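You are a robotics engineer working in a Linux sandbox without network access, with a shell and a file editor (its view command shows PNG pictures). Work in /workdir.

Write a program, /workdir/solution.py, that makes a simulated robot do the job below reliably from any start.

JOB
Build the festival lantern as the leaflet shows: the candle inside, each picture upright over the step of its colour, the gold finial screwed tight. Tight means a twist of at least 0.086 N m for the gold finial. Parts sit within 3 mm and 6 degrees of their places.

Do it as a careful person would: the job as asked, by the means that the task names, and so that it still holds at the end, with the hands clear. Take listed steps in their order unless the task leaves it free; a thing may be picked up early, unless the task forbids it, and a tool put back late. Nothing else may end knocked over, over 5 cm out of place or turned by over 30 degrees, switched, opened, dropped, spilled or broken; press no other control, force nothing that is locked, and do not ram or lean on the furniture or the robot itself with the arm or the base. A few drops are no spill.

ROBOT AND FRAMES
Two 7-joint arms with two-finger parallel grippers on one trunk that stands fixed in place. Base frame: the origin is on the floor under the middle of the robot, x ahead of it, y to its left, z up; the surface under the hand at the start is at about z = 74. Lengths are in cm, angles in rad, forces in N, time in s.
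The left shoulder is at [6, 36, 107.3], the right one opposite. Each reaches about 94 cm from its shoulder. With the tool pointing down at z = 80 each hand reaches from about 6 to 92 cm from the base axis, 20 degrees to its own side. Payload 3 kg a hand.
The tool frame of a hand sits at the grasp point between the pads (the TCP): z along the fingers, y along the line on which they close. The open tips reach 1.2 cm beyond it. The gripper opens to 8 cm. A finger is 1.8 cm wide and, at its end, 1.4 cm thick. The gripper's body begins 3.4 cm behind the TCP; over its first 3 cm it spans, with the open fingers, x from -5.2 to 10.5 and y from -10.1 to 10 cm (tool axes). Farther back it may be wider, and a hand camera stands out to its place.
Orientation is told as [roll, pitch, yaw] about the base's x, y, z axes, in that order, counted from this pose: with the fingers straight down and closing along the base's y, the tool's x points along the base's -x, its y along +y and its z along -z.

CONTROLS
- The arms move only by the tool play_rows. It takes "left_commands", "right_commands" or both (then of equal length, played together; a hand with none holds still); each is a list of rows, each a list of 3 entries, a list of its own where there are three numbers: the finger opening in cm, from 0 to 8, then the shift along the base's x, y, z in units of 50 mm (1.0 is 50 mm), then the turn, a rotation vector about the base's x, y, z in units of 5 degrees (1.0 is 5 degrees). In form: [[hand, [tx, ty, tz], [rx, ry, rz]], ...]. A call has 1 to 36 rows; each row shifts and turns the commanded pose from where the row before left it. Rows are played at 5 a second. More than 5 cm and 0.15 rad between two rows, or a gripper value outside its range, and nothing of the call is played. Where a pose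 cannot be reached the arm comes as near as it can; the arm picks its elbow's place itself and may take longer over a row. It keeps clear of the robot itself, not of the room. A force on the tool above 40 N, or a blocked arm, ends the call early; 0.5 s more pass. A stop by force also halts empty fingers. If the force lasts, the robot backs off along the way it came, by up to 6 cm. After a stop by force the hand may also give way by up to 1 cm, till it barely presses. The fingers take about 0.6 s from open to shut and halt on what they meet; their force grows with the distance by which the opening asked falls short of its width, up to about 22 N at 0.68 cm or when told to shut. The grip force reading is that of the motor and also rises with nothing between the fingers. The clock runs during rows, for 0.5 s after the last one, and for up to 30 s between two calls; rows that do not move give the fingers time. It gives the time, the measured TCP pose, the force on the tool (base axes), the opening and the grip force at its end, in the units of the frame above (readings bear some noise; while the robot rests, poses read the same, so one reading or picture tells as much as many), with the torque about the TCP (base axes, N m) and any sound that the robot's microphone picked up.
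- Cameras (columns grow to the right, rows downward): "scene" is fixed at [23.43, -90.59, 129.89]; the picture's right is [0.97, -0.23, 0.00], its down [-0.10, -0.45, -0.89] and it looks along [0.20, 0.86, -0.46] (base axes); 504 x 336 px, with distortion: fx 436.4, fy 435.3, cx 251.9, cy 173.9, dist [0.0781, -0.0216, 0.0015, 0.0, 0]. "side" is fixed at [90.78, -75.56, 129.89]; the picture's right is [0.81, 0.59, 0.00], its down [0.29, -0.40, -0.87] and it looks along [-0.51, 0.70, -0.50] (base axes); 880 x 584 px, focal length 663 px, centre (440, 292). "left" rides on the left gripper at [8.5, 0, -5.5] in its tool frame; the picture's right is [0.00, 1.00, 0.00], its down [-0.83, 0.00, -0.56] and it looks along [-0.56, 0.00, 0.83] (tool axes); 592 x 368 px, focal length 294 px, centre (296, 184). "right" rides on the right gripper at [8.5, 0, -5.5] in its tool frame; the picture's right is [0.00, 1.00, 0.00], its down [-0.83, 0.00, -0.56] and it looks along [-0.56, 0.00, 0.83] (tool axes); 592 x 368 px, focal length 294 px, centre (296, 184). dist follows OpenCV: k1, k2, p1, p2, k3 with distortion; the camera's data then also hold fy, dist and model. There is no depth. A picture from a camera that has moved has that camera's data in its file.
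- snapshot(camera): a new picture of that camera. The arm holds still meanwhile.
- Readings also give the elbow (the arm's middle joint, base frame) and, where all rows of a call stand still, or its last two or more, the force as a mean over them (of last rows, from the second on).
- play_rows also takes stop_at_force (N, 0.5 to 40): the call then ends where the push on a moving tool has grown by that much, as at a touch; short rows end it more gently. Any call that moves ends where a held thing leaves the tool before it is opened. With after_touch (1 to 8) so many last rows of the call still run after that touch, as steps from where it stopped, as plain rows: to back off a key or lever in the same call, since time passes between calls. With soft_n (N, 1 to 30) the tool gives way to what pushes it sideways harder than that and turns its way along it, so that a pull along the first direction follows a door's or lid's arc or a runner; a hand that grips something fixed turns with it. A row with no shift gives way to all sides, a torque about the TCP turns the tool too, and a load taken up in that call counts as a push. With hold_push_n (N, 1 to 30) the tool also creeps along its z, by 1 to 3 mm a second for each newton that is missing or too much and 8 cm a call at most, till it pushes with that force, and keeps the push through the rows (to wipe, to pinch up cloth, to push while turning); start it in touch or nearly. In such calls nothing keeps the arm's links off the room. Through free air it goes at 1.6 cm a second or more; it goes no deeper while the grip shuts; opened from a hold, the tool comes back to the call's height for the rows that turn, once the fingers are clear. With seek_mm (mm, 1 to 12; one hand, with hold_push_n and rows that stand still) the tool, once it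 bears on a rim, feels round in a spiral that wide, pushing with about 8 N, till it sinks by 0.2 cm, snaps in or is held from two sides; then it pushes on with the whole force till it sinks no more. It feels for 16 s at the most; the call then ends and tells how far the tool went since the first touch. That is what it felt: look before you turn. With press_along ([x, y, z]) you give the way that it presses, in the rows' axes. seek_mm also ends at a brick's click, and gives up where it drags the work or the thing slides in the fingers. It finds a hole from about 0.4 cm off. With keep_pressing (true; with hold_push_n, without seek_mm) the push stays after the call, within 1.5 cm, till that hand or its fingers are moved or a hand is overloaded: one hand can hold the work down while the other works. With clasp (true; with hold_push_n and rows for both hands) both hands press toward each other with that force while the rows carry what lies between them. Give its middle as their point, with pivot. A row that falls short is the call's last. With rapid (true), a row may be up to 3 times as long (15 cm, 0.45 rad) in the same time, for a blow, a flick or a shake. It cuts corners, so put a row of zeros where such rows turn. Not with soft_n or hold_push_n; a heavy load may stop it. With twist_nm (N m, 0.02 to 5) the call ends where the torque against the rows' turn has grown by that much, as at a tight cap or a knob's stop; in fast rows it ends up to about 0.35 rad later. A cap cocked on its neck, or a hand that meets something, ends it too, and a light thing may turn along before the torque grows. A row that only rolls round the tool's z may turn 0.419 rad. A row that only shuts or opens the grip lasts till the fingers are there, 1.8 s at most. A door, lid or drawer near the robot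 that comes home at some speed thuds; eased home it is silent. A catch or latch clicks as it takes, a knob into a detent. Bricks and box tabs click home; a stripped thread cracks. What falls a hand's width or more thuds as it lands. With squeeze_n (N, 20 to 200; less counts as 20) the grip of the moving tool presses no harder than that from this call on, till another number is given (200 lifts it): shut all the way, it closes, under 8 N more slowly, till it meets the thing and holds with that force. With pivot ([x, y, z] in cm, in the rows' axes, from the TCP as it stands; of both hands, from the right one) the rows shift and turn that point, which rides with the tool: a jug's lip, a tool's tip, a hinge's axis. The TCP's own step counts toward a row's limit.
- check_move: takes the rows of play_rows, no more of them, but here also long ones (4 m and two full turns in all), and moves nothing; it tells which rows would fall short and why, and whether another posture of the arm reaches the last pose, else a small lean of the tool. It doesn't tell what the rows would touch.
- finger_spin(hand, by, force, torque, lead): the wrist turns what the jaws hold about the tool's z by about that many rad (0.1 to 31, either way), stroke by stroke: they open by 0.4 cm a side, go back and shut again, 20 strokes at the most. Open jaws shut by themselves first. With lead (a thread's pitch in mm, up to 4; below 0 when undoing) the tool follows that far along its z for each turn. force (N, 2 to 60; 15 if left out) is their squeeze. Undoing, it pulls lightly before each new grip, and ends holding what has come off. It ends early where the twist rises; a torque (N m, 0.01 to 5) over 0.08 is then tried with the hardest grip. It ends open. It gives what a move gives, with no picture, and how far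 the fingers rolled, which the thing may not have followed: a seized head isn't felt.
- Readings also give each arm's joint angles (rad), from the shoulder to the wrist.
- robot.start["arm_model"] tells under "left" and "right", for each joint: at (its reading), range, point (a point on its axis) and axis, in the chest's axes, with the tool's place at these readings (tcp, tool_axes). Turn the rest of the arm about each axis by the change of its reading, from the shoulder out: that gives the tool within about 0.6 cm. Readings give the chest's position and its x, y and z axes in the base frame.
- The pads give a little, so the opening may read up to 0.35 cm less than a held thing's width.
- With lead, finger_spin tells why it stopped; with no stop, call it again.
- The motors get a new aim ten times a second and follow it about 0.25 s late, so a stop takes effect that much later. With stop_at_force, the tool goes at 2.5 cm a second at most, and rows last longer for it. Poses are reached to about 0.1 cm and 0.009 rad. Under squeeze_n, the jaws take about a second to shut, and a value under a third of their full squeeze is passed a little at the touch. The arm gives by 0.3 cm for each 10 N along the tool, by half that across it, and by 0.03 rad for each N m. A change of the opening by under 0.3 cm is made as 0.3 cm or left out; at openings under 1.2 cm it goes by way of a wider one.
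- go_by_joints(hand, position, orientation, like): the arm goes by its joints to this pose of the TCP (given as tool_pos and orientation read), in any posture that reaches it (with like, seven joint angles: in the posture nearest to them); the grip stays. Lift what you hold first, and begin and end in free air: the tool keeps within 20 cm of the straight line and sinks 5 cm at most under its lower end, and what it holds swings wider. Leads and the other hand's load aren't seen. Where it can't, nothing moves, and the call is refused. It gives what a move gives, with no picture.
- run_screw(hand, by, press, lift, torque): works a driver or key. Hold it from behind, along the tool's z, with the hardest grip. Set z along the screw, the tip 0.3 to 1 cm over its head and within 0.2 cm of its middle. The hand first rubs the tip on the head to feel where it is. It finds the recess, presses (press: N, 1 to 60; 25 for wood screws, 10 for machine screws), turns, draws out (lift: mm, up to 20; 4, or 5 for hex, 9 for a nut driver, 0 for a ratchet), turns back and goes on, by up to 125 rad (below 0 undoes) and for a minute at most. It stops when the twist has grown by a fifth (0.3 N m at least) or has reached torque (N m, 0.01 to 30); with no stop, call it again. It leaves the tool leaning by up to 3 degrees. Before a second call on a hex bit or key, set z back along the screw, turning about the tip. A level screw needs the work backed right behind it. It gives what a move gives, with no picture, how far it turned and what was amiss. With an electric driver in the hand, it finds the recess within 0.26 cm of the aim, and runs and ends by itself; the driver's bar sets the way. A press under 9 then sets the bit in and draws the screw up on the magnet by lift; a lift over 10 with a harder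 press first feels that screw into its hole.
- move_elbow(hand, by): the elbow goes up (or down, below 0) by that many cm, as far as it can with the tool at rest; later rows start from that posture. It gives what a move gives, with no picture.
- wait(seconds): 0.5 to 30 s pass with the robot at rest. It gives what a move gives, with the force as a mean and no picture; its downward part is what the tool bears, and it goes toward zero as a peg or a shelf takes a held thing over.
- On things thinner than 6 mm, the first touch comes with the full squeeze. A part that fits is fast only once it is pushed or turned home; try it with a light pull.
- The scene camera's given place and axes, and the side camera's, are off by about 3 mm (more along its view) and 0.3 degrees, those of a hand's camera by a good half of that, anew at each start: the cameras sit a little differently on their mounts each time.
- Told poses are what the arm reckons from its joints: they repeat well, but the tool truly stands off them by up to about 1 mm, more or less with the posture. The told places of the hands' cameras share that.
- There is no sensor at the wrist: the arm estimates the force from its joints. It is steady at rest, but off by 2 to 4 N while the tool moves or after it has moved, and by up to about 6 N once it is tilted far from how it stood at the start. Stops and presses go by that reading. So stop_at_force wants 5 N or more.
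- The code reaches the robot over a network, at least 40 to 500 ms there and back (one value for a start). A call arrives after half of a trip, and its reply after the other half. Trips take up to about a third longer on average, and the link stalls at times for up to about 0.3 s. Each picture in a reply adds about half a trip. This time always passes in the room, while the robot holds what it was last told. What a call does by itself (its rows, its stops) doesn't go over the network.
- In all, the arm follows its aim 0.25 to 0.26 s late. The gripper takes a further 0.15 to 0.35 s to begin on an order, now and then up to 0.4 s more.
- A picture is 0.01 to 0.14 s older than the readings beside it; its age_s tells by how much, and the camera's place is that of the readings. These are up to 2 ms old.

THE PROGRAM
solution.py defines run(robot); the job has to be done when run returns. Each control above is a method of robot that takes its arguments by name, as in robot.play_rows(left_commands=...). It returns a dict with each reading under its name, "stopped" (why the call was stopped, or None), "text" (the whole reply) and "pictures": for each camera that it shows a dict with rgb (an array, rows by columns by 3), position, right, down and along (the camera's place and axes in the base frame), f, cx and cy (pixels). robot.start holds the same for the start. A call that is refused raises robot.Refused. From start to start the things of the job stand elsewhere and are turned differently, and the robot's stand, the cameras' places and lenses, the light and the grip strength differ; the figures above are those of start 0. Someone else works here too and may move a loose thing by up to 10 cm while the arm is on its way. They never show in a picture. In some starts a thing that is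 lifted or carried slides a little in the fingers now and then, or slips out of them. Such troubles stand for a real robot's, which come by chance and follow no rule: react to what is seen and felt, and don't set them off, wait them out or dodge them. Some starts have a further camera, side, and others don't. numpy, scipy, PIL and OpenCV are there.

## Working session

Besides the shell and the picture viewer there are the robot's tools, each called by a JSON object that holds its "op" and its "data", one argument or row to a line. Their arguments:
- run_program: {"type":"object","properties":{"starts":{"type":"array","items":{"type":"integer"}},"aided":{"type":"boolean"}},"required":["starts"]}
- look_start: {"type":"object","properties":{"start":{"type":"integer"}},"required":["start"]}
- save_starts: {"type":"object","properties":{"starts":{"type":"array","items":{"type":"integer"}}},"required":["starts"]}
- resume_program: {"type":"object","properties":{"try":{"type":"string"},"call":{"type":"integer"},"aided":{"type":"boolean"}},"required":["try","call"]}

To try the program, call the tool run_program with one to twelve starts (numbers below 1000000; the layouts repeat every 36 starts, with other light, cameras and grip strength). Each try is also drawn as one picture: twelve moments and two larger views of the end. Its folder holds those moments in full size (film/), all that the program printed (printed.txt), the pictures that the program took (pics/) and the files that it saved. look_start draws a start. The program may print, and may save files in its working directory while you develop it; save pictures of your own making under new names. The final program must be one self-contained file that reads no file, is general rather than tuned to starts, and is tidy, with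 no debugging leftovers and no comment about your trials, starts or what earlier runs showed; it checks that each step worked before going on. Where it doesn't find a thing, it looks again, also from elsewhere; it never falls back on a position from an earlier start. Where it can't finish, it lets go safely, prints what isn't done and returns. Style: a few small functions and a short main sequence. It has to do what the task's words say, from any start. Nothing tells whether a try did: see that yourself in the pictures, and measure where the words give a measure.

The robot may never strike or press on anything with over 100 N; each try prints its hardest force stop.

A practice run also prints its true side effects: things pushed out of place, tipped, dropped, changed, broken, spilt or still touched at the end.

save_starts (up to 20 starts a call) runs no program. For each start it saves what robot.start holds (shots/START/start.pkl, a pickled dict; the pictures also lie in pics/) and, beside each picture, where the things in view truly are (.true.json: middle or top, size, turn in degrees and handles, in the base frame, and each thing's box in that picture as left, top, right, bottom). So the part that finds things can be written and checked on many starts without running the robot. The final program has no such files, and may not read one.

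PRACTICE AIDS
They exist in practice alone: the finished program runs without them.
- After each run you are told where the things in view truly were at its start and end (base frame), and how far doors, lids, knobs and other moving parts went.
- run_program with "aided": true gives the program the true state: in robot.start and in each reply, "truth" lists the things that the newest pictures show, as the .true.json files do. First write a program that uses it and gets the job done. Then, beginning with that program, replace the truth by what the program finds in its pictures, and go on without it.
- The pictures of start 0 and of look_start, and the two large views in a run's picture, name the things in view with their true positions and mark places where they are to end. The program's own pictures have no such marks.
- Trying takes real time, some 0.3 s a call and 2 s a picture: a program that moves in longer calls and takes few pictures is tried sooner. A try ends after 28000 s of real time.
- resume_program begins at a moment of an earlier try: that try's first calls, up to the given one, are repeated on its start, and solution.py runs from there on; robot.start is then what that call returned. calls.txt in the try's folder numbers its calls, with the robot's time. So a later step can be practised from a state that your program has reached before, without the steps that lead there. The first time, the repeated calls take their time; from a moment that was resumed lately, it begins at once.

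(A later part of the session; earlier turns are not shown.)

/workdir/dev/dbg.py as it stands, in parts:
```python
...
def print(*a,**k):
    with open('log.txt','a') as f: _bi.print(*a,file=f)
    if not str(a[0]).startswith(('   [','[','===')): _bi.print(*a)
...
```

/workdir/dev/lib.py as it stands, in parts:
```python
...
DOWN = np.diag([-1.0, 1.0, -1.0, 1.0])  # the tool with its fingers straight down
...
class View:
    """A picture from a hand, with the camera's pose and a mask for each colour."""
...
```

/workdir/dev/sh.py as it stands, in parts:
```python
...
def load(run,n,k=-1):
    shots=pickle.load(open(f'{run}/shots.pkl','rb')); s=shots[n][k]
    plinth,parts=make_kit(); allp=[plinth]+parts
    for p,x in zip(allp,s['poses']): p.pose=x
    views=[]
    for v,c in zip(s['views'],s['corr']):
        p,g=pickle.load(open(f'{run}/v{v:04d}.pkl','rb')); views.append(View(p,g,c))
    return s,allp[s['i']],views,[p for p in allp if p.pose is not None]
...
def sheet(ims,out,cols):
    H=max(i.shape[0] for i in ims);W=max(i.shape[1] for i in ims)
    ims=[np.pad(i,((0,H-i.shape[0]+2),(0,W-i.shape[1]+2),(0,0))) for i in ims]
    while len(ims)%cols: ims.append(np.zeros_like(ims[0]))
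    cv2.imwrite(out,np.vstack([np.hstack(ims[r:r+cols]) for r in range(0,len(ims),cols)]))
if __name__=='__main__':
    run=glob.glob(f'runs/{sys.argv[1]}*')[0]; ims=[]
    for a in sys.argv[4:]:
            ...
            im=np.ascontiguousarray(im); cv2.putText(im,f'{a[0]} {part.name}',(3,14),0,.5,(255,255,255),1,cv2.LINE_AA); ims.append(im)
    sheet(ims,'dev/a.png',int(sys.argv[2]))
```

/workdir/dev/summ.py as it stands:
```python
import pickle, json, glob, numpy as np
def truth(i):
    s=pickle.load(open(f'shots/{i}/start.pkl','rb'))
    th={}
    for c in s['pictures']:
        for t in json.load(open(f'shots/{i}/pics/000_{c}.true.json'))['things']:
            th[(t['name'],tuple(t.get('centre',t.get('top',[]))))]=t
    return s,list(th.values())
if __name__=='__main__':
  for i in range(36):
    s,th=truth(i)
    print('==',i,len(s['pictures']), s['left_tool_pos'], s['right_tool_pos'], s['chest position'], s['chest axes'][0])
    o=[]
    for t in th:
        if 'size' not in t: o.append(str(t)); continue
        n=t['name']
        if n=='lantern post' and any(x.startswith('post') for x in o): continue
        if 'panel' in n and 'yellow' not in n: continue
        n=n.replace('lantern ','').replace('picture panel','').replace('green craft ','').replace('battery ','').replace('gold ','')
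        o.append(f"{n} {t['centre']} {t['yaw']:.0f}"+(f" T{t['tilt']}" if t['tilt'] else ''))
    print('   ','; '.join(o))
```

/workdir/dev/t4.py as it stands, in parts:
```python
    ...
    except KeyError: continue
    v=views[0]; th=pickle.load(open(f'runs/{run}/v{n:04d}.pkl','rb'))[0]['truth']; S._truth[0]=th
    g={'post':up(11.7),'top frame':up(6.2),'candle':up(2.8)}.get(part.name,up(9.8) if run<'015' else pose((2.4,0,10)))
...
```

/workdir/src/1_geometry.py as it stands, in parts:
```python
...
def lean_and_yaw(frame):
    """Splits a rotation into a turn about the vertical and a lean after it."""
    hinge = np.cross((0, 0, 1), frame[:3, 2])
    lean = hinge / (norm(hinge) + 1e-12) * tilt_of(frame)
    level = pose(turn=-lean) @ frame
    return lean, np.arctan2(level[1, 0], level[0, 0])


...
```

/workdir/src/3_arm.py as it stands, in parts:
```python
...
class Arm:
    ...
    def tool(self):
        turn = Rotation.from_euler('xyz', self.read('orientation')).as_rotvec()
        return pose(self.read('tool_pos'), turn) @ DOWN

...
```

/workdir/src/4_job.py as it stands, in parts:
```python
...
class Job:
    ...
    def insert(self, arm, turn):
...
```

View /workdir/runs/030_start5/film.png

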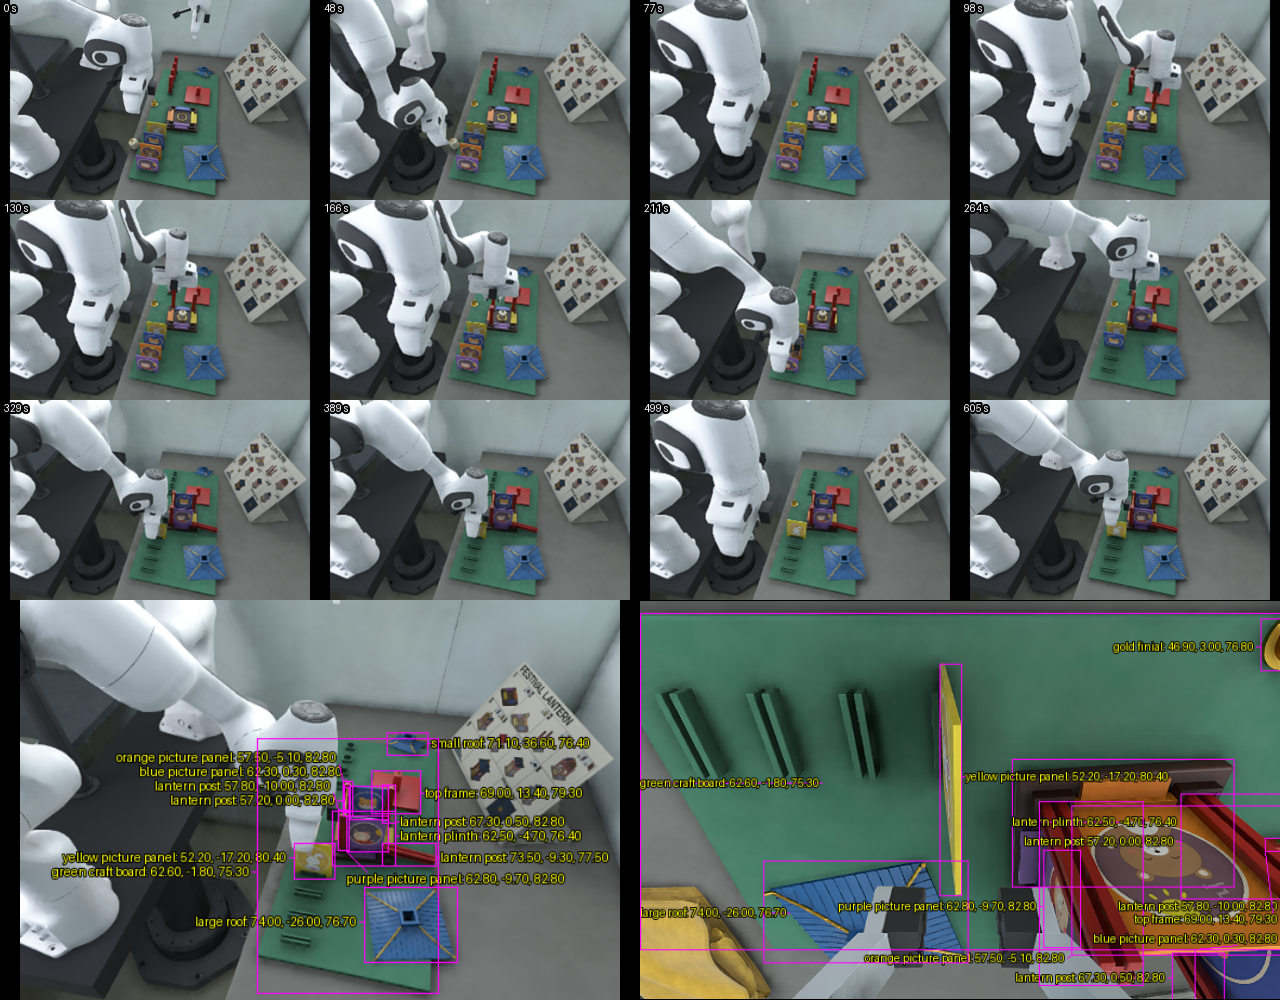

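```bash
cd /workdir && sed -n '93,136p' runs/030_start5/log.txt | cut -c1-200; sed -n '140,153p' runs/030_start5/calls.txt
```

```text
[127] plan purple panel: right take [ 52.1 -34.4  83.9] lean 0 yaw -1 strain 0.1 give [62.6 -9.8 86.8] lean 0 yaw 3 strain 0.4
   [131] search purple panel 1.68 at [ 52.122 -34.481  80.47 ] tilt 0.2 yaw -1.0 | err [0.12 0.02 0.07] yaw 0.0 tilt 0.2/0
   [135] fit purple panel d=[ 0.107  0.019 -0.002 -0.003  0.001 -0.001] out=0.89/42 det=0.85/52 | err [ 0.01 -0.01  0.07] yaw -0.0 tilt 0.2/0
   [137] fit purple panel d=[ 0.141 -0.014 -0.019 -0.002  0.001  0.002] out=0.89/42 det=0.81/52 | err [-0.14 -0.01  0.05] yaw 0.1 tilt 0.1/0
[139] pick gap 0.31 force 25.9
   [140] fit purple panel (held) d=[-0.068 -0.024  0.076 -0.004  0.     0.   ] out=0.83/42 det=1.00/45 | err [ 0.07 -0.08  0.11] yaw 0.2 tilt 0.5/0
   [142] fit purple panel (held) d=[-0.011  0.006 -0.008  0.001 -0.    -0.001] out=0.81/42 det=1.00/45 | err [ 0.06 -0.04  0.17] yaw -0.2 tilt 0.5/0
   [142] fit lantern d=[ 0.023 -0.054  0.057 -0.001 -0.005 -0.001] out=0.93/691 det=0.75/1658 | err [-0.04 -0.06  5.85] yaw -0.1 tilt 0.2/0
   [142] fit post d=[ 0.181 -0.017 -0.022 -0.006 -0.021  0.016] out=0.90/89 det=0.83/210 | err [ 0.03 -0.01  0.12] yaw 0.8 tilt 0.2/0
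   [142] fit post d=[-0.071  0.007  0.072  0.001  0.005  0.01 ] out=0.87/70 det=0.81/178 | err [-0.07 -0.04  0.11] yaw 0.7 tilt 0.4/0
   [144] fit lantern d=[ 0.031 -0.017 -0.025 -0.001  0.    -0.001] out=0.92/719 det=0.75/1490 | err [-0.03 -0.03  5.82] yaw -0.2 tilt 0.2/0
   [144] fit post d=[-0.035  0.028  0.002  0.002  0.004 -0.011] out=0.87/74 det=0.95/98 | err [0.05 0.04 0.09] yaw 0.2 tilt 0.2/0
   [144] fit post d=[ 0.033  0.01  -0.002  0.002 -0.002 -0.013] out=0.85/57 det=1.00/73 | err [-0.04 -0.01  0.09] yaw -0.0 tilt 0.3/0
   [146] fit lantern d=[-0.035 -0.013 -0.014  0.    -0.     0.   ] out=0.91/719 det=0.74/1482 | err [-0.01 -0.06  5.81] yaw -0.1 tilt 0.2/0
   [146] fit post d=[ 0.018  0.001  0.011  0.001 -0.002 -0.002] out=0.84/75 det=0.93/98 | err [ 0.06 -0.01  0.09] yaw 0.1 tilt 0.1/0
   [146] fit post d=[ 0.019 -0.     0.004 -0.001 -0.001  0.006] out=0.87/56 det=0.97/71 | err [-0.01 -0.04  0.07] yaw 0.3 tilt 0.3/0
[146] line_up off [ 0.015 -0.063 12.051 -0.001 -0.001  0.002] f [-0.1 -0.7  0.9]
[149] lower left 0.01 f [-3.1  0.5  4.6] tq [-0.02  0.07 -0.02]
   [152] fit lantern d=[-0.018  0.023 -0.054  0.001  0.003 -0.001] out=0.82/681 det=0.69/1445 | err [-0.03 -0.06  5.75] yaw -0.2 tilt 0.1/0
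   [152] fit post d=[-0.042 -0.026  0.008 -0.001  0.004  0.001] out=0.86/71 det=0.91/94 | err [ 0.03 -0.08  0.07] yaw 0.1 tilt 0.2/0
   [152] fit post d=[ 0.071 -0.088  0.016  0.021  0.001 -0.014] out=0.26/63 det=0.16/91 | err [-5.75 -0.46  5.34] yaw -1.5 tilt 1.3/104
   [152] fit purple panel d=[-0.016  0.238  0.     0.     0.001  0.031] out=0.87/41 det=0.98/46 | err [-0.06 -0.01  0.1 ] yaw -0.5 tilt 0.2/0
[152] check_seated purple panel [ 0.022  0.047  0.004  0.     0.001 -0.005]
=== checkpoint 152 purple panel
[153] plan orange panel: right take [ 52.1 -28.8  83.9] lean 0 yaw -1 strain 0.2 give [57.4 -5.  86.8] lean 0 yaw 93 strain 0.0
   [157] search orange panel 1.70 at [ 52.136 -28.851  80.507] tilt 0.2 yaw -1.0 | err [0.04 0.05 0.11] yaw 0.0 tilt 0.2/0
   [161] fit orange panel d=[-0.095 -0.014  0.008  0.003 -0.001  0.   ] out=0.89/42 det=0.85/52 | err [-0.06  0.02  0.11] yaw 0.1 tilt 0.2/0
[163] pick gap 0.31 force 25.9
   [164] fit orange panel (held) d=[-0.01   0.022  0.043  0.004  0.001 -0.001] out=0.88/44 det=1.00/54 | err [ 0.05 -0.05  0.15] yaw 0.1 tilt 0.4/0
   [166] fit orange panel (held) d=[ 0.038  0.008 -0.164  0.     0.006  0.002] out=0.83/42 det=0.90/52 | err [-0.02  0.04 -0.02] yaw 0.5 tilt 0.5/0
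   [166] fit lantern d=[-0.016  0.064 -0.003  0.001  0.002  0.   ] out=0.85/669 det=0.70/1597 | err [-0.09 -0.07  5.75] yaw -0.2 tilt 0.1/0
   [166] fit post d=[-0.022 -0.022 -0.026 -0.    -0.003 -0.002] out=0.65/66 det=0.77/180 | err [-0.06 -0.04  0.04] yaw -0.5 tilt 0.2/0
   [166] fit post d=[ 0.011  0.02  -0.013  0.    -0.001 -0.03 ] out=0.89/68 det=0.85/189 | err [-0.01 -0.09  0.06] yaw -1.6 tilt 0.2/0
   [168] fit lantern d=[ 0.027 -0.023  0.014  0.002  0.002  0.001] out=0.83/676 det=0.69/1412 | err [-0.06 -0.02  5.76] yaw -0.2 tilt 0.3/0
   [168] fit post d=[ 0.012  0.045  0.002  0.003 -0.     0.016] out=0.74/57 det=0.93/73 | err [-0.04 -0.03  0.05] yaw 0.5 tilt 0.3/0
   [168] fit post d=[0.013 0.001 0.004 0.002 0.002 0.014] out=0.90/75 det=0.83/99 | err [ 0.01 -0.07  0.1 ] yaw -0.7 tilt 0.1/0
[168] line_up off [-0.062  0.018 11.943 -0.001  0.004  0.006] f [-1.3  1.2 -0.2]
[171] lower left -0.13 f [0.2 0.2 2.4] tq [-0.12  0.09  0.  ]
   [174] fit lantern d=[-0.014  0.012  0.072  0.001 -0.001  0.001] out=0.80/537 det=0.66/1224 | err [-0.06 -0.04  5.84] yaw -0.1 tilt 0.3/0
   [174] fit post d=[-0.034  0.096 -0.024 -0.027  0.004 -0.001] out=0.83/60 det=0.52/85 | err [-0.02 -0.32  0.11] yaw -0.5 tilt 1.4/0
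   [174] fit post d=[ 0.091  0.041 -0.03   0.003 -0.01  -0.012] out=0.84/69 det=0.81/93 | err [-0.06 -0.03  0.14] yaw -0.4 tilt 0.5/0
   [174] fit orange panel d=[-0.001  0.005  0.006 -0.001  0.     0.001] out=0.83/24 det=1.00/28 | err [-0.05 -0.14  0.18] yaw 0.3 tilt 0.3/0
[174] check_seated orange panel [ 0.243 -0.014 -0.03  -0.001  0.     0.007]
=== checkpoint 174 orange panel
140 219.9 s snapshot
141 223.4 s play_rows
142 223.6 s snapshot
143 226.4 s play_rows
144 226.6 s snapshot
145 227.9 s play_rows
146 228.0 s snapshot
147 235.8 s play_rows
148 235.9 s snapshot
149 239.2 s play_rows
150 240.9 s play_rows
151 242.4 s play_rows
152 242.5 s snapshot
153 243.3 s check_move
```

```bash
cd /workdir && cat dev/off.py; cat > dev/tv.py <<'E'
# tv.py run pattern calls... : truth and a sheet of raw views
from off import *
from sh import sheet
np.set_printoptions(precision=3,suppress=True,linewidth=200)
run=glob.glob(f'runs/{sys.argv[1]}*')[0]; ims=[]
for n in map(int,sys.argv[3:]):
    p,g=pickle.load(open(f'{run}/v{n:04d}.pkl','rb')); v=View(p,g,np.eye(4)); th=p.get('truth') or []
    if isinstance(th,dict): th=th['things']
    l,y=lean_and_yaw(v.tool@DOWN)
    print(n,v.tool[:3,3],l[:2],round(y,3),g,[(t['name'][:6]+t['name'][-4:],t['centre'],t['yaw'],t['tilt']) for t in th if any(k in t['name'] for k in sys.argv[2].split(','))])
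    im=np.ascontiguousarray(np.uint8(p['rgb'])[:,:,::-1]); cv2.putText(im,str(n),(3,14),0,.5,(255,255,255),1,cv2.LINE_AA); ims.append(im)
sheet(ims,'dev/a.png',2)
E
python dev/tv.py 030_start5 post,purple 144 146 148 152
```

```text
import sys,glob,json,time,pickle; sys.path[:0]=['.','dev']
from lib import *
import lib as S
from summ import truth
np.set_printoptions(precision=2,suppress=True,linewidth=170)
def pic(f):
    p=json.load(open(f[:-4]+'.json')); p['rgb']=cv2.imread(f)[:,:,::-1]; return p
def overlay(view,parts,scene,scale=2,creases=True):
    im=cv2.resize(np.uint8(view.image[:,:,::-1]*(0.6+0.4*view.clear[...,None])),None,fx=scale,fy=scale,interpolation=cv2.INTER_CUBIC)
    for p in parts:
        e=nearest_edges(view,p,scene,(not creases,0,2))
        if not len(e[0]): continue
        r=abs(misses([view],[e],p.pose)); uv=view.project(put(p.pose,e[0]))
        for (u,v),x in zip((uv+.5)*scale,r): cv2.circle(im,(int(u),int(v)),1,(0,255,0) if x<.4 else (255,0,255),-1)
    return im
def nearest_truth(p,th):
    key={'top frame':'frame'}.get(p.name,p.name).replace(' panel',' picture')
    c=[t for t in th if key in t['name']]
    return min(c,key=lambda t:norm(np.array(t['centre'])-p.middle())) if c else None
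144 [62.65  -9.843 98.266] [0.006 0.005] 0.049 0.31 [('lanterpost', [57.2, 0.0, 82.8], -87.0, 0), ('lanterpost', [67.3, 0.5, 82.8], -87.0, 0), ('lanterpost', [57.7, -10.0, 82.8], -87.0, 0), ('lanterpost', [67.7, -9.5, 82.8], -87.0, 0), ('purpleanel', [62.7, -9.8, 94.8], 3.0, 0)]
146 [62.65  -9.773 98.265] [0.006 0.005] 0.049 0.31 [('lanterpost', [57.2, 0.0, 82.8], -87.0, 0), ('lanterpost', [67.3, 0.5, 82.8], -87.0, 0), ('lanterpost', [57.7, -10.0, 82.8], -87.0, 0), ('lanterpost', [67.7, -9.5, 82.8], -87.0, 0), ('purpleanel', [62.7, -9.7, 94.8], 3.0, 0)]
148 [62.648 -9.77  87.992] [0.013 0.005] 0.048 0.31 [('lanterpost', [57.2, 0.0, 82.8], -87.0, 0), ('lanterpost', [67.3, 0.5, 82.8], -87.0, 0), ('lanterpost', [57.7, -9.9, 82.8], -85.0, 0), ('lanterpost', [68.2, -9.5, 82.8], -87.0, 5), ('purpleanel', [62.7, -9.7, 84.6], 3.0, 1)]
152 [62.702 -9.805 92.189] [0.002 0.011] 0.05 2.3 [('lanterpost', [57.2, 0.0, 82.8], -87.0, 0), ('lanterpost', [67.3, 0.5, 82.8], -87.0, 0), ('lanterpost', [57.7, -9.9, 82.8], -87.0, 0), ('lanterpost', [73.5, -9.3, 77.5], -86.0, 104), ('purpleanel', [62.8, -9.7, 82.8], 3.0, 0)]
```

View /workdir/dev/a.png

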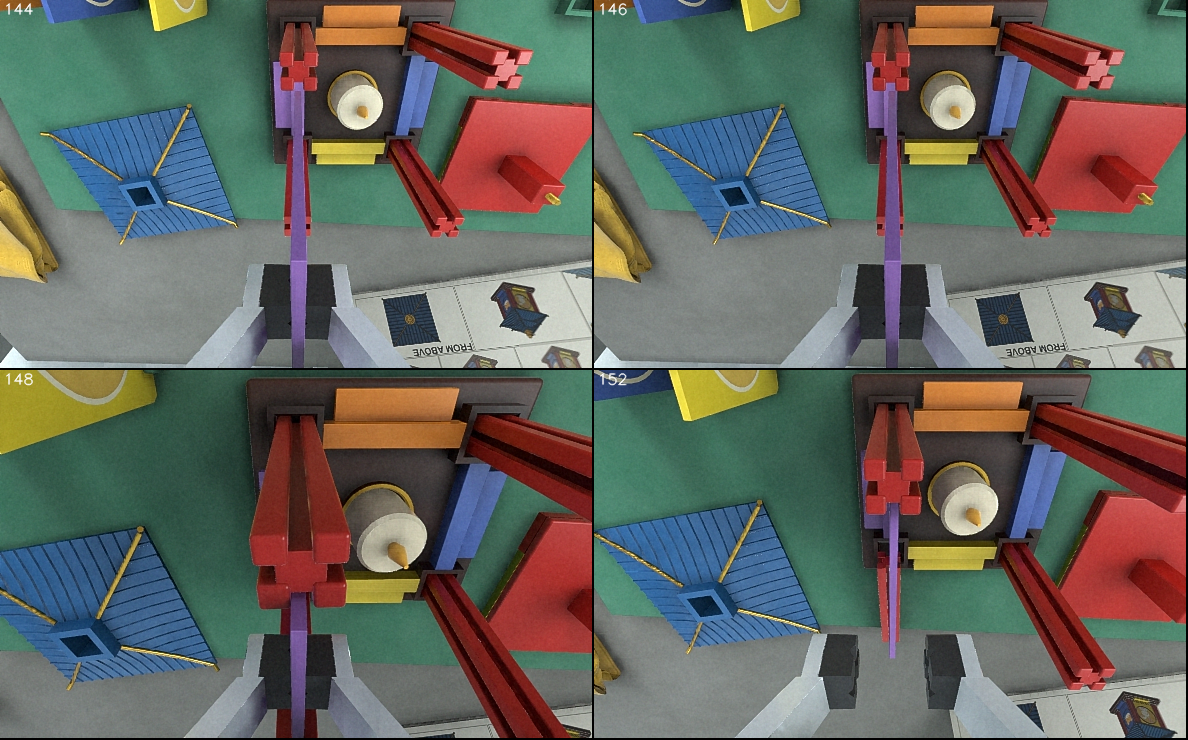

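```bash
cd /workdir && python dev/tv.py 030_start2 finial 324 327 && python - <<'E'
import sys; sys.path.insert(0,'dev')
from off import *
ims=[]
for n in (324,327,329,343):
    p,g=pickle.load(open(f'runs/030_start2/v{n:04d}.pkl','rb'))
    ims.append(cv2.resize(np.uint8(p['rgb'])[225:355,216:376,::-1],None,fx=4,fy=4,interpolation=cv2.INTER_CUBIC))
cv2.imwrite('dev/a.png',np.vstack([np.hstack(ims[:2]),np.hstack(ims[2:])]))
E
```

```text
324 [ 43.99  -28.682  76.257] [ 0.    -0.242] 0.007 4.44 [('gold fnial', [43.9, -28.7, 76.2], 138.0, 28)]
327 [ 43.982 -28.671  78.312] [-0.    -0.243] 0.006 2.46 [('gold fnial', [43.9, -28.6, 78.0], 139.0, 27)]
```

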